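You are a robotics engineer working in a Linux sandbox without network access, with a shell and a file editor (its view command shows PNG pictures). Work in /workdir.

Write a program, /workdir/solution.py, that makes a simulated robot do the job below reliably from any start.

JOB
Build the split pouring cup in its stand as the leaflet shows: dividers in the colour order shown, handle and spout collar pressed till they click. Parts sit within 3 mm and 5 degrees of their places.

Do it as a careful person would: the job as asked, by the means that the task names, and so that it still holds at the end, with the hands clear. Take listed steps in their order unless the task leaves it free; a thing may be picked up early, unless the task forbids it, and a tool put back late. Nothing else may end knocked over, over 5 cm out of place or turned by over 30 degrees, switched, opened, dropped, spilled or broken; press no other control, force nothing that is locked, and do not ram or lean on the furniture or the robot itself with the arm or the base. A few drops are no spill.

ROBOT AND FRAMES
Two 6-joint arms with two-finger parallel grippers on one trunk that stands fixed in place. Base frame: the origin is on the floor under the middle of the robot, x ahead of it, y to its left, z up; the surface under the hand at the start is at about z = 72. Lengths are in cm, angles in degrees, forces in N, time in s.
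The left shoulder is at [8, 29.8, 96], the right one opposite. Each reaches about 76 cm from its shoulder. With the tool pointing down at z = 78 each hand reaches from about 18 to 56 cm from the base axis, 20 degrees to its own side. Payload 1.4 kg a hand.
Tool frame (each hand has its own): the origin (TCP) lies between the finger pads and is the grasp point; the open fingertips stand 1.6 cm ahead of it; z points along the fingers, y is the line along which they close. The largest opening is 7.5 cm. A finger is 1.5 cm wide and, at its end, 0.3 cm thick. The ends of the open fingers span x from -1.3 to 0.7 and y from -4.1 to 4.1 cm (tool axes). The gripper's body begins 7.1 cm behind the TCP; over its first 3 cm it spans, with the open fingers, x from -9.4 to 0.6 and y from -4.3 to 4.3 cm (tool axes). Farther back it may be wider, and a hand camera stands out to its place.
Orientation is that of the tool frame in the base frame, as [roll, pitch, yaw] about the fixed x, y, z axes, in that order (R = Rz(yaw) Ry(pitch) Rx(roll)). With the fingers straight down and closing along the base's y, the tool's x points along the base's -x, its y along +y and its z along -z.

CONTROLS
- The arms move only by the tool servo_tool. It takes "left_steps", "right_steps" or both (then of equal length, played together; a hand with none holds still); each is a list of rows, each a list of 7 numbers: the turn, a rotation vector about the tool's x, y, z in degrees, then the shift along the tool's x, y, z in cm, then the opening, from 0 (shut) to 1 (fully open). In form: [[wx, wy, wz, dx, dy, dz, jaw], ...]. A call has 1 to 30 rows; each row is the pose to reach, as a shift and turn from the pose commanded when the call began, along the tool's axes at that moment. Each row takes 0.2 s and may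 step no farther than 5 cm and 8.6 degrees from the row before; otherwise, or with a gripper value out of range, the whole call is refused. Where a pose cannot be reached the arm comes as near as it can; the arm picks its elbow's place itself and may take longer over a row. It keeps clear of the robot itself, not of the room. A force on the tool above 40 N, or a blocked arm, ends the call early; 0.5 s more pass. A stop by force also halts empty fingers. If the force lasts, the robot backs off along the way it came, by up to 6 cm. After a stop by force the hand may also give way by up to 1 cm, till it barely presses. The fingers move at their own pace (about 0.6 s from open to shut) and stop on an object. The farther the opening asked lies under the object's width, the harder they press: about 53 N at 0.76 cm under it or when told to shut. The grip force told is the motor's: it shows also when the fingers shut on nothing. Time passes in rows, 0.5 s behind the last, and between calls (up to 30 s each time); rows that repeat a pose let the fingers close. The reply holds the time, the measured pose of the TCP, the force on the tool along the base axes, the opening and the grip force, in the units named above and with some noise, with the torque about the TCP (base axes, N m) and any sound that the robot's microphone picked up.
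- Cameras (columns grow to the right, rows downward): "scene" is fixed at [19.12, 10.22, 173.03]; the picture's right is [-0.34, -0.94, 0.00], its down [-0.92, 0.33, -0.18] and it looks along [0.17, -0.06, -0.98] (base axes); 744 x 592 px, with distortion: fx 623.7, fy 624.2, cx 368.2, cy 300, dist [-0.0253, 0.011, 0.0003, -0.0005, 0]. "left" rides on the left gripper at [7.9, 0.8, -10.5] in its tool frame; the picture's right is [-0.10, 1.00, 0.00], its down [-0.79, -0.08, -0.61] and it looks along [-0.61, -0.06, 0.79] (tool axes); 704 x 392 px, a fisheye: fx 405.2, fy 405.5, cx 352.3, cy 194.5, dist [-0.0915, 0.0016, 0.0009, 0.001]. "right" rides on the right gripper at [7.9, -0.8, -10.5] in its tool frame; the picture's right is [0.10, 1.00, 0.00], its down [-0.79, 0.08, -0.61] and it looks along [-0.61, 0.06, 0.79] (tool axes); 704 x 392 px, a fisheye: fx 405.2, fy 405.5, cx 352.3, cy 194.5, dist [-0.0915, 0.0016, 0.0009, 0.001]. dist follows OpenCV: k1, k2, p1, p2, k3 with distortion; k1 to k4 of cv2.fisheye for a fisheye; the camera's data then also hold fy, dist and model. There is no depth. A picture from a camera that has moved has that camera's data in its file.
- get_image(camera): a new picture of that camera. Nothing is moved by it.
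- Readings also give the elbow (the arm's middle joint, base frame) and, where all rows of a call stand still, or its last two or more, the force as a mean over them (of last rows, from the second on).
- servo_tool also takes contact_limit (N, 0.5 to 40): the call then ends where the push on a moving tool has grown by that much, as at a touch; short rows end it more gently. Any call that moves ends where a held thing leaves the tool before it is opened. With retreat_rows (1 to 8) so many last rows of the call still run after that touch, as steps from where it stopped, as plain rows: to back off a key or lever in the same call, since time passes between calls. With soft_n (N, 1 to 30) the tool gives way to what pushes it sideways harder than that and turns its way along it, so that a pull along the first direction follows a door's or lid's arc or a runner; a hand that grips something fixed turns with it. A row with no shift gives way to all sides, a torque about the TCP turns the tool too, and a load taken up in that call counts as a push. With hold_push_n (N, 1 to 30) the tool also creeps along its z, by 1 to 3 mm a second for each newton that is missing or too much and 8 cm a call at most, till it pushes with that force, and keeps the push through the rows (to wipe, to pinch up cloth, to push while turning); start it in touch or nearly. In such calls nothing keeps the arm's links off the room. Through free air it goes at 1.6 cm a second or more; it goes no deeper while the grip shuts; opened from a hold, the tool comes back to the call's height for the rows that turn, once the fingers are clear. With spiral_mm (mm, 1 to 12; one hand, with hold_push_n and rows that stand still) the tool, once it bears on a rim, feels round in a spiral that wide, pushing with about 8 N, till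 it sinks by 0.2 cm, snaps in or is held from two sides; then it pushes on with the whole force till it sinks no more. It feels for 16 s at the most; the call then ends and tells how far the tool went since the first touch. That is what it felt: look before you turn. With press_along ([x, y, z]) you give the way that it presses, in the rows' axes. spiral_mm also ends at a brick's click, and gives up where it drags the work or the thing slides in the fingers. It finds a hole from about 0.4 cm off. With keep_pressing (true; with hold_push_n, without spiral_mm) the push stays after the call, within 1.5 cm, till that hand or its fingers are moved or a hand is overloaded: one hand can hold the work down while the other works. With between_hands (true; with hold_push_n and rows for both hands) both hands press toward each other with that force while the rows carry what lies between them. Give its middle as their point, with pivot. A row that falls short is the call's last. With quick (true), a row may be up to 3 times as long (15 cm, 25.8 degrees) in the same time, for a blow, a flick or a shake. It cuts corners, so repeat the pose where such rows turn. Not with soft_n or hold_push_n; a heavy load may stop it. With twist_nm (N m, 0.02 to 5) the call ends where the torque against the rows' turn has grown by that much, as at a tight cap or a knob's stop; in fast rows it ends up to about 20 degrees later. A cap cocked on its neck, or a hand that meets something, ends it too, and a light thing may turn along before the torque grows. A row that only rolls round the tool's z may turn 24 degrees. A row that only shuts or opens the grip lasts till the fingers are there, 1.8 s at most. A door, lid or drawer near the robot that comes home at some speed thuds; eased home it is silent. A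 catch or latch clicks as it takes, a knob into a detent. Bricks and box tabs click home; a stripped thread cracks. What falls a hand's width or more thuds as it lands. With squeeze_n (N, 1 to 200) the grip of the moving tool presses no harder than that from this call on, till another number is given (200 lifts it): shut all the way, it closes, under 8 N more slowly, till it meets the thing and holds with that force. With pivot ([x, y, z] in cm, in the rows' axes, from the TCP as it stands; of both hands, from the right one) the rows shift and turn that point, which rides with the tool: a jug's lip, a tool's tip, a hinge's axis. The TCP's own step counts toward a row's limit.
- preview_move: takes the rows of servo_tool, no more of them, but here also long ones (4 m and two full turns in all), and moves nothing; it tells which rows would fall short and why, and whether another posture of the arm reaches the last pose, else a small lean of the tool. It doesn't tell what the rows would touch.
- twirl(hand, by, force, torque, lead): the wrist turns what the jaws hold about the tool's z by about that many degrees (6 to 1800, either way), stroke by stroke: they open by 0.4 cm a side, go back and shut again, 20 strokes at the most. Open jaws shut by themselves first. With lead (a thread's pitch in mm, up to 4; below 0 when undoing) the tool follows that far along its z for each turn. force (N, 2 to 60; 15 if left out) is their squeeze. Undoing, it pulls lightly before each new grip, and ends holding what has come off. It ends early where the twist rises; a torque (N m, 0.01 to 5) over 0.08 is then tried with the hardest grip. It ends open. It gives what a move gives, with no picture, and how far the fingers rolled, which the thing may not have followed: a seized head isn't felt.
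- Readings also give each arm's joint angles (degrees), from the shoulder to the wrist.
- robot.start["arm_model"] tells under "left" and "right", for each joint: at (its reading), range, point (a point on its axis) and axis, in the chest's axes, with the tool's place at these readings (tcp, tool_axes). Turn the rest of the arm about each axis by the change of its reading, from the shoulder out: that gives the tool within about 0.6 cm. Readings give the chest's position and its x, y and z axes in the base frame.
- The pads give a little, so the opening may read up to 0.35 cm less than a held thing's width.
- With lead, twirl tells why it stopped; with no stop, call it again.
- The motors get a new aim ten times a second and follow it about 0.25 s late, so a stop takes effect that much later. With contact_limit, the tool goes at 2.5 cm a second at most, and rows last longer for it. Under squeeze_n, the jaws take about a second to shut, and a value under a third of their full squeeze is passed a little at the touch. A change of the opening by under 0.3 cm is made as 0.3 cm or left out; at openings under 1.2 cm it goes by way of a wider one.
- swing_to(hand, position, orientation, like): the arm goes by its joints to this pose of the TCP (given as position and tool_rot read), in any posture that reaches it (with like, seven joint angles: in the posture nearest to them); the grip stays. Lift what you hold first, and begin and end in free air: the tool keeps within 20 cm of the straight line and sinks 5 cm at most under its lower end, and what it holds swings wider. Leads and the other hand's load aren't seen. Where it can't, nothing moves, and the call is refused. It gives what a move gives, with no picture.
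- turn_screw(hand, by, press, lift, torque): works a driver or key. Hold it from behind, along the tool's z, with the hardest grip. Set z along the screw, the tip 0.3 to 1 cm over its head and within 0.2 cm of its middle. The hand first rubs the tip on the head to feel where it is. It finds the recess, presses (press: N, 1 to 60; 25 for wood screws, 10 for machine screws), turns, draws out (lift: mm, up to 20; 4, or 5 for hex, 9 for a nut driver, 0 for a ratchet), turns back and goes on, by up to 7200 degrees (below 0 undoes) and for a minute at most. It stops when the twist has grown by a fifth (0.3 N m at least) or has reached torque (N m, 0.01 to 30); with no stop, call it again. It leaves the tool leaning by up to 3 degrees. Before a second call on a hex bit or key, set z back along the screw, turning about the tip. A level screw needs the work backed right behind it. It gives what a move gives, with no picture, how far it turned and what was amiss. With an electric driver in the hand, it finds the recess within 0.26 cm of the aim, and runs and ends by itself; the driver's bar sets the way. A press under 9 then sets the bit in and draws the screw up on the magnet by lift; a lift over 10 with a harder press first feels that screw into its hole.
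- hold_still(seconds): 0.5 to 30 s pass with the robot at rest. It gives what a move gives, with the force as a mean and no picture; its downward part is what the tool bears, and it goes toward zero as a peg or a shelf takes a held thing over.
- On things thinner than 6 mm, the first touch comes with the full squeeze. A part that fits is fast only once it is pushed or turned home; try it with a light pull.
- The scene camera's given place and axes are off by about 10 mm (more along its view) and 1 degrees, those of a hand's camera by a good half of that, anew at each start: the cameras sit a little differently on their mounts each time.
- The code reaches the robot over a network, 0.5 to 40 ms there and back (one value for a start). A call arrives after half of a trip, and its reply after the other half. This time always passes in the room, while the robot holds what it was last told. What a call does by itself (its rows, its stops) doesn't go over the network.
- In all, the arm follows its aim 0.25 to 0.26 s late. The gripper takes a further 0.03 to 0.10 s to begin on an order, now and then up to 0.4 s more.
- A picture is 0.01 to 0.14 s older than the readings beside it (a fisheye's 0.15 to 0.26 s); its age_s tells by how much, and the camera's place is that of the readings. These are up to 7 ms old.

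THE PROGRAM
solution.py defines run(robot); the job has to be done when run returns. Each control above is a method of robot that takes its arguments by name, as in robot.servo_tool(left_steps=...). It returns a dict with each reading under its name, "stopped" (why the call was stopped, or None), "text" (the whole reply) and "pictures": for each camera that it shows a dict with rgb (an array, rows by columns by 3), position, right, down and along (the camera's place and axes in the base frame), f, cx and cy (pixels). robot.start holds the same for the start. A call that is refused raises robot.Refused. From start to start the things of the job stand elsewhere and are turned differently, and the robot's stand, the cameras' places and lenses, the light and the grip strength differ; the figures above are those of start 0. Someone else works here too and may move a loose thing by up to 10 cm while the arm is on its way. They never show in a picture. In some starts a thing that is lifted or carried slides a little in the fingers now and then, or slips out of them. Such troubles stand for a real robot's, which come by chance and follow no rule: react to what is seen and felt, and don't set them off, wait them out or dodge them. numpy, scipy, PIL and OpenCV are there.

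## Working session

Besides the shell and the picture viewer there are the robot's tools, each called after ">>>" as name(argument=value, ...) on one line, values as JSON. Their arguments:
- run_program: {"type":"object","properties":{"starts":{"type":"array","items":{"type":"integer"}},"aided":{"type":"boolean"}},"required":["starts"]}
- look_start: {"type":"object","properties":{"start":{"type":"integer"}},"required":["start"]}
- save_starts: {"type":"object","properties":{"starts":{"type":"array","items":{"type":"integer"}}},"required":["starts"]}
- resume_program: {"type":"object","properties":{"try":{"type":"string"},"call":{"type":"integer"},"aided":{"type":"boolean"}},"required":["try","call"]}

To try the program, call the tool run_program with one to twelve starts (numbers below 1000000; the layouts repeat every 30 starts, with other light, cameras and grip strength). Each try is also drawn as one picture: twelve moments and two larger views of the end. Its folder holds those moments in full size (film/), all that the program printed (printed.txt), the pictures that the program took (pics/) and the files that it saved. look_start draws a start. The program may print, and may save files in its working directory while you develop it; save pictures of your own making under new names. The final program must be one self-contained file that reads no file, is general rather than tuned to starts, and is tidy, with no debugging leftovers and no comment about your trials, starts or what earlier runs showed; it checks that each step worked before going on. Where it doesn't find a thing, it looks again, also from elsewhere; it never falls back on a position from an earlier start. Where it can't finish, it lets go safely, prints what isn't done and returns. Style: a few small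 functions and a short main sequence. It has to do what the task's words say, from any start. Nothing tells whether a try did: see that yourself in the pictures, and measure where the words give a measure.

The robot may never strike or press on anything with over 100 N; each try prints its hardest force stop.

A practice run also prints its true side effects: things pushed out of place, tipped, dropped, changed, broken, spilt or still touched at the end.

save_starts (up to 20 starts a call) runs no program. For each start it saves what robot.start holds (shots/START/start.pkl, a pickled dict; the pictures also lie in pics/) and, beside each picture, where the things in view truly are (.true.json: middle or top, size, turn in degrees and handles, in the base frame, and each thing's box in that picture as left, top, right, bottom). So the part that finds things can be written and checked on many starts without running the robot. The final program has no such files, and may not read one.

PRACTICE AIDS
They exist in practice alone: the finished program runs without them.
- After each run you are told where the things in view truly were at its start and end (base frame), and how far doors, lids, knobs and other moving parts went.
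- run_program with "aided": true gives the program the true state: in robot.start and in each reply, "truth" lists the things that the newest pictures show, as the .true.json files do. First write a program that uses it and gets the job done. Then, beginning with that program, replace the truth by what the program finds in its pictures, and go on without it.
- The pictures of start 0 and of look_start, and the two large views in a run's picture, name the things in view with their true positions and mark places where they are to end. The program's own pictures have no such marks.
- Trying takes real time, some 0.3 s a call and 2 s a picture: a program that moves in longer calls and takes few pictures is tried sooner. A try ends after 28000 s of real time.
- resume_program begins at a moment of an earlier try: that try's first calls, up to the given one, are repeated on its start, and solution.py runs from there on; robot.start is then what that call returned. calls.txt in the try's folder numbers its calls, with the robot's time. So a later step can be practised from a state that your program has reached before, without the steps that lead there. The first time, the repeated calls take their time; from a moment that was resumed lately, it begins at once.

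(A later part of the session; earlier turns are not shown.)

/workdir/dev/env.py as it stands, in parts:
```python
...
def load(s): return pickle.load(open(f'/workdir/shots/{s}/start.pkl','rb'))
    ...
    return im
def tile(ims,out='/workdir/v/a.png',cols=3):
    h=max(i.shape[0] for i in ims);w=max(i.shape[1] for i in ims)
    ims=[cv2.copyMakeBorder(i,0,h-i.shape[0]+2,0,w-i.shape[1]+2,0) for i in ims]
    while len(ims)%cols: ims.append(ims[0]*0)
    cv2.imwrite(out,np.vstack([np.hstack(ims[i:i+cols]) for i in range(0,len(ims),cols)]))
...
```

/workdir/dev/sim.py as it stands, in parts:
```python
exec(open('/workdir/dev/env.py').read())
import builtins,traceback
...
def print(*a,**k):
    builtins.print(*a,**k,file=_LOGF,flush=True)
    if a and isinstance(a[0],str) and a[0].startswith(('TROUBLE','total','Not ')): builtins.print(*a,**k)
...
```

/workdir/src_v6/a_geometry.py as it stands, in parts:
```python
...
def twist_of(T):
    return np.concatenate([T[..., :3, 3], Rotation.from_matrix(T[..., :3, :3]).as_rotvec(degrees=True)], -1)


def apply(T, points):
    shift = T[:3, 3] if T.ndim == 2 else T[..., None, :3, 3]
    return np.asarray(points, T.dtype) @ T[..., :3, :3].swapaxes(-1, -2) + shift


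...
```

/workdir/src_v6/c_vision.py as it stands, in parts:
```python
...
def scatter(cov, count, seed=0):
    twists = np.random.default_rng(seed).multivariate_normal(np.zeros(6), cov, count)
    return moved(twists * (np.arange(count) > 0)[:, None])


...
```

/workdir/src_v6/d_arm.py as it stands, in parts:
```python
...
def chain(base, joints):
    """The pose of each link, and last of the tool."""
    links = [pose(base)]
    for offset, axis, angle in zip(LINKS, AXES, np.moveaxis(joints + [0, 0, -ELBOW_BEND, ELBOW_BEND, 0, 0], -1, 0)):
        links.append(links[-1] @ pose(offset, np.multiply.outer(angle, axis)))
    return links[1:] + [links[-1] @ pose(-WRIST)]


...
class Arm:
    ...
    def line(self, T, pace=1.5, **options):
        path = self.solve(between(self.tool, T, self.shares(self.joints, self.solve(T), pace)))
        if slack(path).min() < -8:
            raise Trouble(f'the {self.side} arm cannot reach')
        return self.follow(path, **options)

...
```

```bash
cd /workdir; cat > dev/t_moves.py <<'E'
exec(open('/workdir/dev/env.py').read())
M=[]
for f in sorted(glob.glob('/workdir/runs/047_*/moves.pkl')):
    for m in pickle.load(open(f,'rb')): m['run']=f.split('/')[-2]; M.append(m)
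base=np.array([6,0,96])
F=[m for m in M if m['free']]
print(len(M),len(F))
rows=[]
for m in F:
    tw=twist_of(inv(chain(base,m['after'])[-1])@chain(base,m['goal'])[-1])
    d=chain(base,m['after'])[-1][:3,3]-chain(base,m['goal'])[-1][:3,3]
    e=norm(tw/np.repeat((2.2,6),3))
    if e>0.75: print(m['run'],m['call'],m['side'],m['held'],'e %.2f'%e,d,'goal',m['goal'].round(0),'short',m['goal']-m['after'],'move',(m['goal']-m['before']).round(0))
E
python dev/t_moves.py
```

```text
4636 2100
047_start136 31 left body e 1.23 [-0.41 -0.01 -2.3 ] goal [-4. 36. 67.  6. 12. -2.] short [ 0.1  -1.22 -0.2  -2.35 -0.29 -0.05] move [ 18. -31.  22. -24. -22. -27.]
047_start136 37 left body e 0.76 [-0.76  0.35 -1.09] goal [ -5.  62.  54.  16.  -5. -10.] short [-0.15 -0.59  0.11 -2.05 -0.37  0.23] move [ -1.  24.  -9.   1. -17.  -8.]
047_start136 172 right None e 12.94 [-12.27  11.24  11.4 ] goal [ 55.  29. 112.  -5. -37.  33.] short [-23.92   1.62  20.41 -33.41  11.18 -33.14] move [-28.   2.  24. -39.  13. -38.]
047_start136 174 right None e 11.08 [-10.3   16.85   9.3 ] goal [ 57.  32. 104.  30. -49.  68.] short [-21.57   5.07  12.07   2.65  -0.64   1.75] move [-22.   5.  12.   2.  -0.   2.]
047_start140 39 left body e 0.83 [-0.4   0.03 -1.54] goal [-14.  51.  47.  23.  17.  33.] short [ 0.11 -0.84 -0.28 -1.22 -0.11  0.36] move [  8. -12.  -6.   1. -25.  -0.]
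047_start140 101 right body e 0.97 [-0.33 -0.42 -1.76] goal [ 31.  45.  91. -26.   6.   3.] short [ 0.08 -1.06  0.13 -1.97  0.32 -0.18] move [ -1. -31.  48. -24.  -3.  -3.]
047_start140 676 left None e 7.39 [-6.66  1.84 12.2 ] goal [ 1. 65. 39. 55. -3. 62.] short [ -0.83  25.21 -18.05  -2.97  -0.33  22.57] move [ -2.  75. -53. -10.  -1.  69.]
047_start140 678 left None e 9.64 [-3.18 10.08  6.02] goal [-17.  44.  67.  45.  29. 100.] short [-18.54   4.09   9.73 -12.29  31.38  58.54] move [-19.   4.  10. -13.  31.  60.]
047_start140 680 left None e 10.76 [-5.11 15.62 -4.81] goal [-12.  50.  35.  63.  -5.  98.] short [-13.48  10.25 -21.89   5.56  -2.43  55.64] move [-13.  10. -22.   6.  -3.  56.]
047_start140 682 left None e 7.68 [-3.83  8.68  4.64] goal [-4. 43. 70. 36. -9. 83.] short [ -5.71   2.    13.68 -21.21  -6.57  40.11] move [ -6.   2.  14. -21.  -7.  41.]
047_start140 684 left None e 9.74 [ 3.18 -3.1  12.93] goal [ 15.  45.  92.  15. -46.   5.] short [ 13.23   4.01  34.04 -41.51 -41.06 -37.33] move [ 14.   5.  35. -43. -43. -38.]
047_start140 689 right None e 2.65 [ 1.58  1.24 -5.46] goal [ 73.  48.  63.  17. -44. -99.] short [ 1.11 -8.07  2.54  5.35 -0.48 -0.44] move [ 1. -8.  2.  6. -0. -0.]
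047_start140 691 left None e 9.96 [-3.03  8.89  1.39] goal [ 1. 40. 84. 34. -3. 74.] short [ -6.16  -5.01  16.17 -18.11  -2.44  59.29] move [ -7.  -6.  21. -23.  -4.  72.]
047_start141 240 left None e 0.88 [-0.45  0.32 -1.73] goal [-16.  56.  58.  31. -48. -54.] short [-0.12 -1.02 -1.29  0.41 -0.22  0.18] move [  2.   0. -14.  25.   0.  34.]
047_start143 54 left body e 1.16 [-0.66 -0.17 -2.14] goal [  6.  73.  41.   4. -30. -13.] short [ 0.18 -1.67  0.84 -2.51 -0.38  0.2 ] move [ 1. -7.  9. -1. -1. -1.]
047_start143 59 left body e 1.16 [-0.97  0.07 -2.  ] goal [  5.  61.  66. -11. -32. -15.] short [ 0.07 -0.47 -1.35 -1.56 -0.9   0.07] move [ -0. -14.  30. -22.  -2.  -2.]
047_start147 66 left body e 1.59 [-0.64 -0.34 -2.95] goal [  1.  49.  47.  20. -12. -17.] short [ 0.34 -1.67 -0.14 -2.88 -0.2  -0.09] move [  8. -21.   4.  -4.  36.  20.]
047_start147 71 left body e 0.79 [-0.46 -0.12 -1.46] goal [  3.  50.  83.  -9. -31. -18.] short [ 0.21 -1.2   0.21 -1.24 -0.41  0.18] move [  3.  -3.  42. -39. -19.  -1.]
047_start147 128 left None e 0.77 [1.   0.22 0.99] goal [-16.  58.  58.  30. -29. -36.] short [-0.32  0.43  0.6   1.27 -0.53  0.13] move [-1.  2.  2. -5.  1.  1.]
```

```bash
cd /workdir; cat > dev/t_fric.py <<'E'
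exec(open('/workdir/dev/env.py').read())
M=[]
for f in sorted(glob.glob('/workdir/runs/047_*/moves.pkl')):
    for m in pickle.load(open(f,'rb')): m['run']=f.split('/')[-2][-3:]; M.append(m)
base=np.array([6,0,96])
F=[m for m in M if m['free'] and abs(m['cmd']-m['after']).max()>1e-6]
G=lambda k,L=F:np.array([m[k] for m in L])
cmd,after,before,goal=G('cmd'),G('after'),G('before'),G('goal'); held=np.array([str(m['held']) for m in F]); key=np.array([m['run']+m['side'][0] for m in F])
tr=cmd-after; mv=after-before
for k in sorted(set(key)):
    s=''
    for j in range(6):
        i=(key==k)&(held!='body')
        p=i&(mv[:,j]>2); n=i&(mv[:,j]<-2); ps=i&(mv[:,j]>.03)&(mv[:,j]<1); ns=i&(mv[:,j]<-.03)&(mv[:,j]>-1)
        f=lambda p,n:(np.median(tr[p,j])-np.median(tr[n,j]))/2 if p.any() and n.any() else np.nan
        s+=' | %.2f %.2f (%.2f)'%(f(p,n),f(ps,ns),np.std(np.r_[tr[p,j]-np.median(tr[p,j]),tr[n,j]-np.median(tr[n,j])]))
    print(k,s)
import matplotlib; matplotlib.use('Agg'); import matplotlib.pyplot as plt
fig,ax=plt.subplots(3,4,figsize=(18,11))
for a,k in enumerate(('141r','141l','140l')):
    for b,j in enumerate((0,1,2,3)):
        i=(key==k)&(held!='body'); x=np.sign(mv[i,j])*np.log10(1+abs(mv[i,j])*10)
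        ax[a,b].scatter(x,tr[i,j],c=after[i,1],s=14,cmap='jet'); ax[a,b].set_title('%s j%d'%(k,j)); ax[a,b].grid()
plt.tight_layout(); plt.savefig('/workdir/v/a.png',dpi=80)
E
python dev/t_fric.py 2>&1 | tail -30
```

```text
136l  | 0.28 0.15 (0.12) | 0.70 0.77 (0.26) | 0.53 0.36 (0.42) | 0.54 0.31 (0.36) | 0.44 0.27 (0.18) | 0.41 0.27 (0.17)
136r  | 0.28 0.21 (0.16) | 0.35 0.58 (0.87) | 0.75 1.31 (0.91) | 0.44 0.32 (1.01) | 0.49 0.22 (0.23) | 0.39 0.23 (0.33)
137l  | 0.22 0.09 (0.13) | 0.83 0.84 (0.31) | 0.56 0.59 (0.62) | 0.49 0.18 (0.47) | 0.46 0.30 (0.16) | 0.38 0.19 (0.16)
137r  | 0.18 0.24 (0.12) | 0.67 nan (0.24) | 0.52 -0.16 (0.36) | 0.56 0.37 (0.37) | 0.48 0.33 (0.14) | 0.39 0.08 (0.20)
138l  | 0.23 nan (0.13) | 0.51 nan (0.26) | 0.67 0.53 (0.35) | 0.60 nan (0.26) | 0.49 nan (0.17) | 0.34 nan (0.18)
138r  | 0.05 nan (0.08) | 0.41 nan (0.33) | 0.26 nan (0.70) | 0.17 nan (0.50) | 0.46 nan (0.02) | 0.56 nan (0.21)
139l  | 0.25 0.09 (0.18) | 0.74 0.65 (0.29) | 0.63 0.47 (0.52) | 0.33 0.23 (0.38) | 0.48 0.24 (0.18) | 0.42 0.23 (0.23)
139r  | 0.27 0.44 (0.19) | 0.68 nan (0.20) | 0.57 0.82 (0.34) | 0.46 nan (0.33) | 0.44 0.17 (0.22) | 0.35 0.40 (0.23)
140l  | 0.33 0.14 (0.15) | 0.77 0.82 (0.47) | 0.51 0.33 (0.60) | 0.52 0.19 (0.48) | 0.45 0.26 (0.19) | 0.31 0.19 (0.29)
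140r  | 0.32 0.26 (0.14) | 0.70 nan (0.27) | 0.52 nan (0.44) | 0.56 0.25 (0.38) | 0.49 0.51 (0.27) | 0.40 0.40 (0.19)
141l  | 0.22 0.10 (0.18) | 0.71 0.59 (0.30) | 0.53 0.49 (0.61) | 0.56 0.37 (0.46) | 0.42 0.21 (0.17) | 0.40 0.13 (0.24)
141r  | 0.24 0.18 (0.14) | 0.62 0.96 (0.29) | 0.60 0.51 (0.39) | 0.41 0.14 (0.41) | 0.54 0.39 (0.20) | 0.35 0.24 (0.22)
143l  | 0.28 0.13 (0.13) | 0.76 nan (0.26) | 0.45 nan (0.32) | 0.41 nan (0.29) | 0.52 0.13 (0.18) | 0.37 0.32 (0.10)
143r  | 0.28 nan (0.17) | 0.79 nan (0.33) | 0.70 nan (0.53) | 0.49 nan (0.22) | 0.37 0.05 (0.06) | 0.41 nan (0.18)
144l  | 0.28 0.10 (0.11) | 0.72 0.82 (0.28) | 0.46 0.39 (0.42) | 0.53 0.27 (0.34) | 0.45 0.21 (0.18) | 0.32 0.18 (0.13)
144r  | 0.29 0.24 (0.09) | 0.77 0.65 (0.21) | 0.57 nan (0.24) | 0.58 nan (0.30) | 0.48 0.29 (0.17) | 0.35 0.17 (0.15)
147l  | 0.30 0.13 (0.14) | 0.79 0.77 (0.33) | 0.52 0.45 (0.54) | 0.46 0.14 (0.40) | 0.51 0.27 (0.20) | 0.28 0.20 (0.18)
147r  | 0.16 nan (0.18) | 0.67 nan (0.23) | 0.53 nan (0.35) | 0.53 nan (0.42) | 0.52 0.38 (0.21) | 0.40 nan (0.23)
149l  | 0.27 0.17 (0.13) | 0.73 0.82 (0.30) | 0.50 0.41 (0.54) | 0.43 0.20 (0.38) | 0.42 0.17 (0.20) | 0.47 0.19 (0.18)
149r  | 0.22 0.12 (0.13) | 0.61 0.51 (0.18) | 0.55 nan (0.25) | 0.44 nan (0.31) | 0.48 0.19 (0.17) | 0.46 nan (0.19)
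Traceback (most recent call last):
  File "/workdir/dev/t_fric.py", line 18, in <module>
    import matplotlib; matplotlib.use('Agg'); import matplotlib.pyplot as plt
    ^^^^^^^^^^^^^^^^^
ModuleNotFoundError: No module named 'matplotlib'
```

```bash
cd /workdir; cat > dev/t_fric.py <<'E'
exec(open('/workdir/dev/env.py').read())
M=[]
for f in sorted(glob.glob('/workdir/runs/047_*/moves.pkl')):
    for m in pickle.load(open(f,'rb')): m['run']=f.split('/')[-2][-3:]; M.append(m)
base=np.array([6,0,96])
F=[m for m in M if m['free'] and abs(m['cmd']-m['after']).max()>1e-6 and abs(m['cmd']-m['after']).max()<5]
G=lambda k,L=F:np.array([m[k] for m in L])
cmd,after,before,goal=G('cmd'),G('after'),G('before'),G('goal'); held=np.array([str(m['held']) for m in F]); key=np.array([m['run']+m['side'][0] for m in F])
tr=cmd-after; mv=after-before
L=np.array(chain(base,after)); axes=np.einsum('jnab,jb->nja',L[:6,:,:3,:3],AXES); P=L[:,:,:3,3].transpose(1,0,2)
def grav(pt,first=6): return np.cross(axes,pt[:,None]-P[:,:6])[...,2]*(np.arange(6)<first)
tool=L[-1]
g_tcp=grav(P[:,6]); g_hand=grav(apply(tool,[(-4,0,-10)])[:,0]); g_w=grav(P[:,3],3); g_e=grav(P[:,2],2); g_body=grav(P[:,6]+[0,0,0])
def rob(A,y):
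    w=np.ones(len(y))
    for _ in range(15):
        x=np.linalg.lstsq(A*w[:,None],y*w,rcond=None)[0]; r=y-A@x; w=1/np.sqrt(1+(r/.25)**2)
    return x,r
for j in range(6):
  for nm,i in (('big',abs(mv[:,j])>2),('small',(abs(mv[:,j])>.05)&(abs(mv[:,j])<1.5))):
    s=np.sign(mv[:,j]); gt=g_hand[:,j]+g_w[:,j]*.5+g_e[:,j]*.8
    A=np.c_[s,s*abs(gt)/10,np.ones(len(s)),g_hand[:,j]/10,g_w[:,j]/10,g_e[:,j]/10,np.array([g_tcp[:,j]/10*np.isin(held,h) for h in (['body'],['collar'],['handle'],list(TINTS))]).T]
    x,r=rob(A[i],tr[i,j]); print(j,nm,i.sum(),x.round(3),'mad %.2f std %.2f'%(1.48*np.median(abs(r)),r.std()),'now %.2f'%(1.48*np.median(abs(goal-after)[i,j])))
# picture
im=np.full((900,1500,3),255,np.uint8)
for a,k in enumerate(('141r','141l','140l')):
    for b,j in enumerate((0,1,2,3,4)):
        i=(key==k)&(held!='body'); x=np.sign(mv[i,j])*np.log10(1+abs(mv[i,j])*10); o=np.array([b*300+150,a*300+150])
        cv2.rectangle(im,tuple(o-149),tuple(o+149),(0,0,0)); 
        for yy in (-1,0,1): cv2.line(im,(o[0]-149,o[1]+70*yy),(o[0]+149,o[1]+70*yy),(200,200,200))
        for xx,yy,c in zip(x,tr[i,j],after[i,1]): cv2.circle(im,(int(o[0]+xx*48),int(o[1]-yy*70)),2,(int(255-np.clip(c*4,0,255)),0,int(np.clip(c*4,0,255))),-1)
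cv2.imwrite('/workdir/v/a.png',im)
E
python dev/t_fric.py 2>&1 | tail -30
```

```text
0 big 799 [0.26 0.   0.02 0.   0.   0.   0.   0.   0.   0.  ] mad 0.14 std 0.16 now 0.16
0 small 1012 [ 0.14  0.   -0.01  0.    0.    0.    0.    0.    0.    0.  ] mad 0.15 std 0.16 now 0.11
1 big 935 [ 0.28  0.07  0.06  0.03  0.01 -0.01  0.09  0.02  0.05  0.02] mad 0.25 std 0.40 now 0.34
1 small 922 [ 0.51  0.04  0.31  0.05  0.14 -0.22  0.08  0.02  0.03  0.  ] mad 0.40 std 0.58 now 0.19
2 big 1046 [ 0.28  0.07 -0.14  0.08 -0.11  0.    0.05 -0.02 -0.03 -0.04] mad 0.41 std 0.58 now 0.44
2 small 863 [ 0.32  0.02 -0.5   0.03 -0.24  0.    0.07 -0.08 -0.03  0.02] mad 0.59 std 0.74 now 0.39
3 big 1046 [ 0.4   0.15 -0.07 -0.12 -0.    0.    0.78  0.07 -0.1   0.12] mad 0.39 std 0.57 now 0.46
3 small 911 [ 0.24  0.05 -0.23 -0.22  0.    0.    0.81  0.32  0.29  0.04] mad 0.45 std 0.52 now 0.34
4 big 774 [ 0.39  0.38 -0.02  0.15  0.    0.    0.9   0.76 -0.16 -0.31] mad 0.18 std 0.19 now 0.26
4 small 1019 [ 0.21  0.58 -0.01  0.2   0.    0.    1.01  0.23  0.41  0.21] mad 0.23 std 0.25 now 0.15
5 big 829 [ 0.35  1.52 -0.02  0.57 -0.   -0.    0.63 -0.9   0.13 -2.39] mad 0.21 std 0.24 now 0.23
5 small 904 [ 0.21  2.02 -0.01 -0.34  0.    0.    1.17  0.29 -3.03 -1.59] mad 0.18 std 0.21 now 0.12
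```

View /workdir/v/a.png

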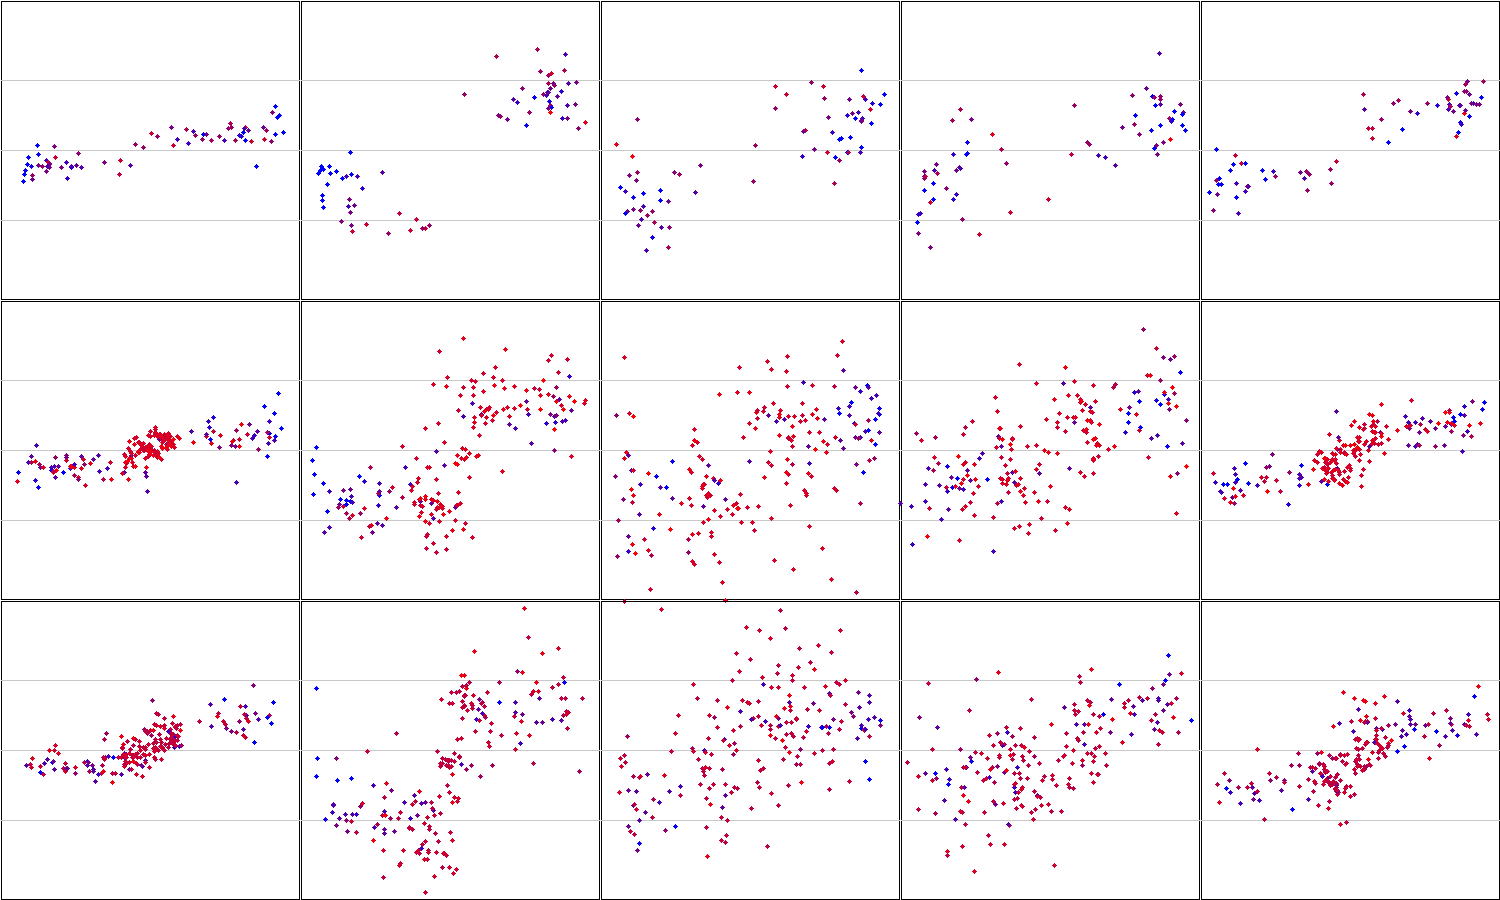

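```bash
cd /workdir; cat >> dev/t_fric.py <<'E'
im=np.full((1000,1600,3),255,np.uint8); calls=G('call')
for a,k in enumerate(('141l','140l')):
    for b,j in enumerate((1,2,3)):
        i=(key==k)&(abs(mv[:,j])>.05); o=np.array([0,(a*3+b)*166+83])
        for yy in (-1,0,1): cv2.line(im,(0,o[1]+40*yy),(1600,o[1]+40*yy),(200,200,200))
        for xx,yy,c,h in zip(calls[i],tr[i,j],mv[i,j],held[i]): cv2.circle(im,(int(xx*1.85),int(o[1]-yy*40)),4 if abs(c)>2 else 2,(255,0,0) if c<0 else (0,0,255),-1 if h=='None' else 1)
cv2.imwrite('/workdir/v/a.png',im)
E
python dev/t_fric.py >/dev/null; sed -n 1,12p runs/047_start141/trace.txt; grep -n "^24[5-9]\|^25[0-4]" runs/047_start140/trace.txt
```

```text
1 l 11 t 3.5 [ 35.61  29.83 107.2 ] [179.9  30.2 179.8] w 7.5 jaw 7.50 g 0.1 F [2.4, -0.9, 1.0] 
2 l 3 t 5.0 [ 35.52  29.87 107.19] [179.9  30.3 179.9] w 1.03 jaw 1.00 g 0.1 F [1.6, -0.1, 2.8] 
3 r 10 t 7.6 [ 35.44 -30.04 107.07] [ 180.    30.3 -179.8] w 7.5 jaw 7.50 g 0.0 F [0.7, -1.1, 1.1] 
4 r 3 t 9.1 [ 35.43 -30.03 107.07] [ 180.    30.3 -179.8] w 0.99 jaw 1.00 g 0.1 F [0.4, 0.6, 1.5] 
5 l 27 t 15.2 [ 32.61  16.67 110.66] [-155.9  -24.1  -96.3] w 1.03 jaw 1.00 g 0.0 F [2.1, 0.3, 2.4] 
7 r 24 t 20.7 [ 27.3  -13.69 104.4 ] [-146.8   -2.5  -95.9] w 0.99 jaw 1.00 g 0.1 F [0.5, 0.0, 1.8] 
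9 l 10 t 23.4 [ 50.84  14.16 114.45] [-136.4   -6.3 -107.6] w 1.03 jaw 1.00 g 0.0 F [-3.5, 0.4, -2.6] 
11 r 12 t 26.6 [ 47.08  -9.01 105.7 ] [-117.3    0.4 -106.6] w 0.99 jaw 1.00 g 0.1 F [-2.0, -1.9, -1.0] 
13 l 14 t 30.4 [ 47.5   22.98 127.19] [-120.9   38.6 -107.7] w 1.03 jaw 1.00 g 0.0 F [-0.9, -0.4, -0.9] 
14 l 28 t 36.5 [ 40.62  26.26 109.79] [143.9  19.9 134.8] w 1.03 jaw 1.00 g 0.1 F [1.1, -1.4, 2.2] 
16 r 4 t 38.1 [ 45.71 -12.67 105.48] [-122.3   -2.1 -115.7] w 0.99 jaw 1.00 g 0.1 F [-1.8, -2.7, -2.1] 
18 l 30 t 74.7 [ 53.63  12.09 105.96] [-108.4   23.5 -139.5] w 1.03 jaw 1.00 g 0.1 F [0.6, -0.1, 1.9] 
204:245 l 2 t 445.4 [58.97  1.03 92.61] [176.5  41.  130.4] w 0.16 jaw 0.00 g 51.6 F [0.9, -0.5, 0.5] 
205:246 l 2 t 446.3 [59.03  0.92 92.76] [176.2  41.5 130.3] w 0.16 jaw 0.00 g 51.9 F [5.3, -2.3, 0.8] 
206:247 l 2 t 447.2 [58.96  1.07 92.64] [176.1  41.1 130.4] w 0.16 jaw 0.00 g 52.2 F [-3.5, 1.3, -0.6] 
207:248 l 2 t 448.1 [59.11  0.96 92.67] [176.   41.3 130.3] w 0.16 jaw 0.00 g 52.2 F [-5.3, 2.7, -1.5] 
208:250 l 2 t 449.9 [58.99  1.06 92.16] [175.7  41.3 130.2] w 0.16 jaw 0.00 g 51.9 F [8.8, -2.9, 1.3] 
209:251 l 2 t 450.8 [59.06  0.99 92.57] [175.6  41.6 130. ] w 0.16 jaw 0.00 g 52.3 F [-4.6, 3.2, -1.1] 
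210:252 l 2 t 451.7 [59.01  1.02 92.2 ] [176.1  41.3 130.3] w 0.16 jaw 0.00 g 51.7 F [0.2, 0.3, 0.6] 
211:253 l 2 t 452.6 [58.86  0.97 92.05] [175.9  40.9 130.2] w 0.16 jaw 0.00 g 52.1 F [0.4, -0.3, 0.0] 
212:254 l 2 t 453.5 [59.39  0.92 93.32] [175.   42.5 129.8] w 0.16 jaw 0.00 g 52.3 F [-2.7, 1.3, -2.0] 
```

View /workdir/v/a.png

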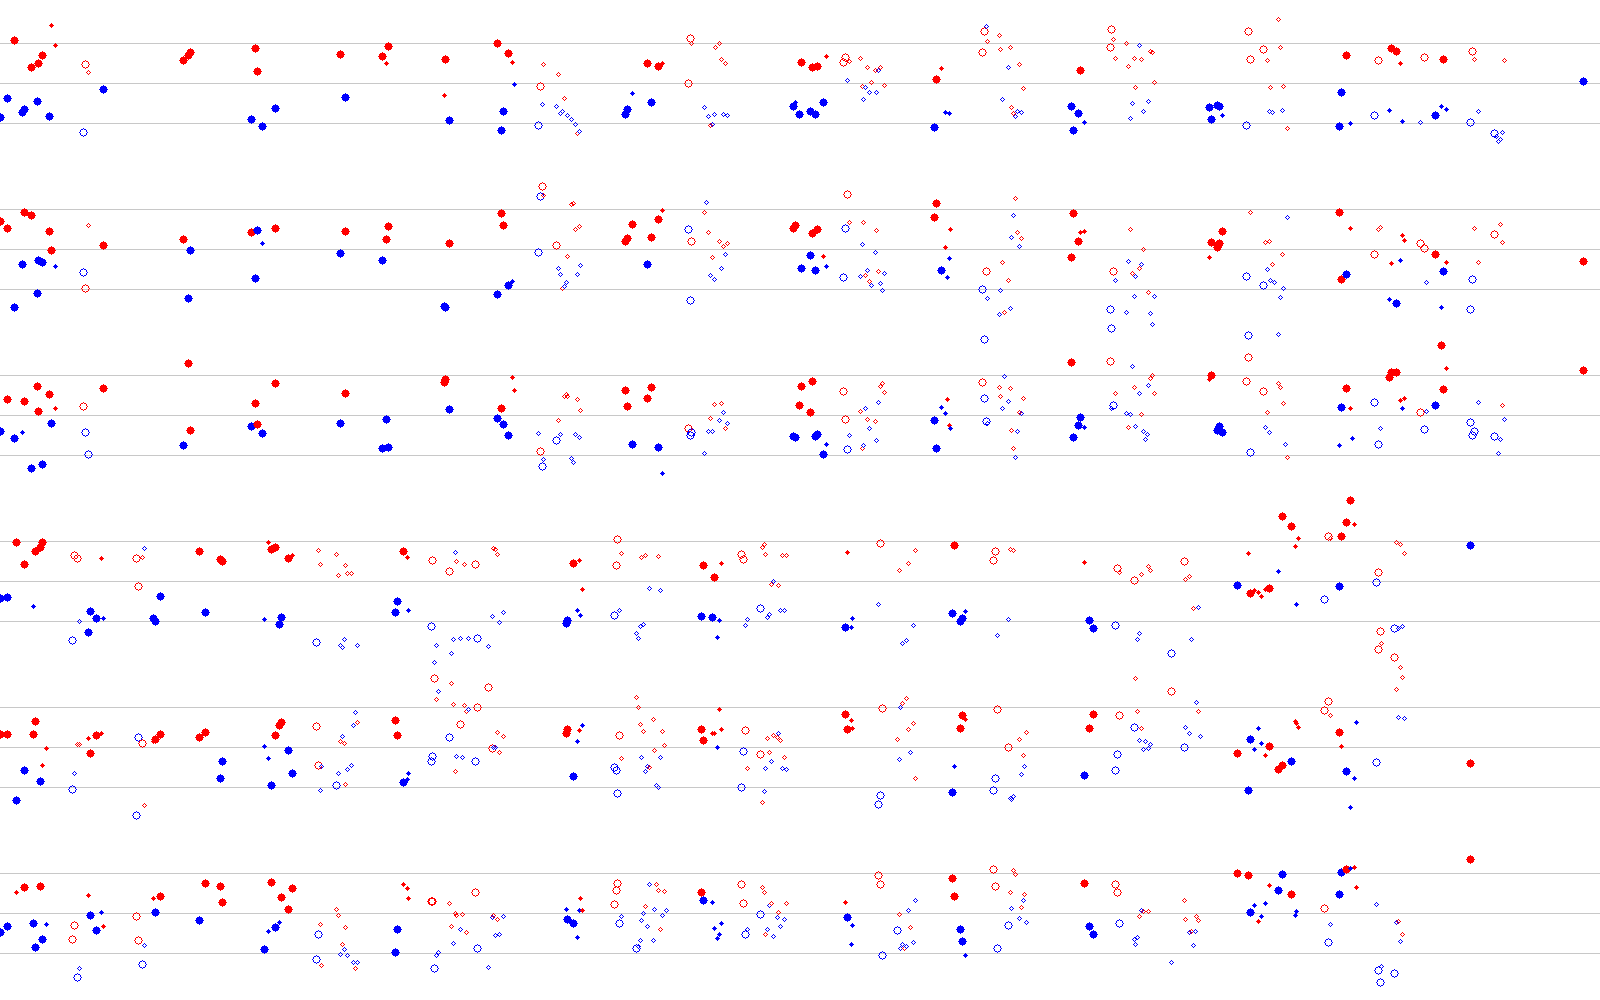

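```bash
cd /workdir; sed -n '/checkpoint handle_picked/,/checkpoint collar/p' runs/047_start137/log.txt | grep -v "   f[0-9]" | cut -c1-150 | head -30; for d in runs/04[67]_*; do echo $d $(sed -n '/checkpoint handle_picked/,/checkpoint collar /p' $d/log.txt | grep "press" | tail -1); done; grep -h "<17[2-5]>" runs/047_start136/log.txt | cut -c1-220; grep -h "out of reach\|leant\|touch" runs/04[67]_*/log.txt | sed 's/<[0-9]*>//; s/[0-9.]\+/N/g' | sort | uniq -c
```

```text
== checkpoint handle_picked call 510 1490 s
  seen [-0.48 -1.39  3.13 -1.07  0.56 -0.42]
  seen [-0.13 -0.22  3.13  0.02 -0.14 -0.14]
  down [0. 0. 2. 0. 0. 0.] [-0.1  -0.07  2.03 -0.08 -0.03 -0.  ]
  down [0.  0.  1.2 0.  0.  0. ] [ 0.03 -0.02  1.32 -0.17  0.07 -0.06]
  down [0.   0.   0.45 0.   0.   0.  ] [ 0.07  0.01  0.36 -0.18 -0.1   0.15]
  down [-0.  -0.  -0.3  0.   0.   0. ] [ 0.   -0.04  0.05 -0.18 -0.11  0.05]
  press left 3.0 [ 0.   -0.06 -0.02 -0.    0.    0.  ] 1.47 False
  press left 6.0 [ 0.03 -0.13  0.04  0.09  0.11  0.01] 1.47 False
  press left 9.0 [ 0.1  -0.19  0.13  0.19  0.21  0.01] 1.47 False
  press left 12.0 [ 0.16 -0.21  0.19  0.08  0.31  0.01] 1.47 False
  press left 15.0 [ 0.25 -0.23  0.28  0.17  0.41  0.02] 1.47 False
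  press left 18.0 [ 0.39 -0.27  0.37  0.26  0.72  0.02] 1.47 False
   <552> heard: snap
  press left 21.0 [ 3.37 -0.49  1.22  0.88  6.26 -0.8 ] 1.49 True
== checkpoint collar call 558 1571 s
runs/046_start120 press left 18.0 [ 0.18 -0.15 0.36 0.41 0.41 0.1 ] 1.5 True
runs/046_start122 press left 24.0 [ 0.31 -0.48 0.55 0.35 0.11 0.19] 1.49 True
runs/046_start124 press left 15.0 [ 0.32 -0.08 0.24 -0.12 -0. 0.18] 1.5 True
runs/046_start126 press left 15.0 [ 0.3 -0.14 0.38 0.29 0.8 0.02] 1.49 True
runs/046_start127 press left 21.0 [ 0.37 -0.14 0.21 -0.01 1. 0.26] 1.5 True
runs/046_start133 press left 15.0 [ 0.22 -0.31 0.23 0.3 0.41 0.28] 1.5 True
runs/046_start134 press left 21.0 [ 0.33 -0.15 0.44 -0.02 0.5 0.01] 1.51 True
runs/046_start135 press left 15.0 [ 0.19 -0.24 0.35 -0.06 0.1 0.2 ] 1.5 True
runs/047_start136 press left 15.0 [ 0.22 -0.05 0.16 -0.05 0.19 0.29] 1.5 True
runs/047_start137 press left 21.0 [ 3.37 -0.49 1.22 0.88 6.26 -0.8 ] 1.49 True
runs/047_start138
runs/047_start139 press left 21.0 [ 0.17 -0.2 0.3 0.33 1.3 0.18] 1.5 True
runs/047_start140 press left 15.0 [ 0.32 -0.14 0.3 0.08 0.31 0.01] 1.5 True
runs/047_start141 press left 21.0 [ 0.9 -0.01 0.08 -0.13 1.51 0.08] 1.5 True
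runs/047_start143
runs/047_start144 press left 21.0 [ 0.33 -0.38 0.6 0.29 0.31 0.29] 1.5 True
runs/047_start147 press left 18.0 [ 0.29 -0.26 0.43 0.11 0.41 0.27] 1.5 True
runs/047_start149 press left 24.0 [ 0.59 -0.24 0.45 0.05 0.9 0.26] 1.5 True
   f025 <172> l blue 35 0.48 [ 0.06  0.2  -0.01  0.89 -0.28 -0.11]
   <173> right hand out of reach, approached as far as the arm can: row 4 (row 4: the arm would meet the other arm; short by 0.9 cm and 2.0 degrees)
   <175> right hand out of reach, approached as far as the arm can: row 1 (row 1: the arm would meet the other arm; short by 2.0 cm and 4.0 degrees)
      6     left hand out of reach, approached as far as the arm can: row N (row N: the arm would meet the other arm; short by N cm and N degrees)
      3     right hand out of reach, approached as far as the arm can: row N (row N: the arm would meet the other arm; short by N cm and N degrees)
      2     the left upper arm leant on something, up to N N
```

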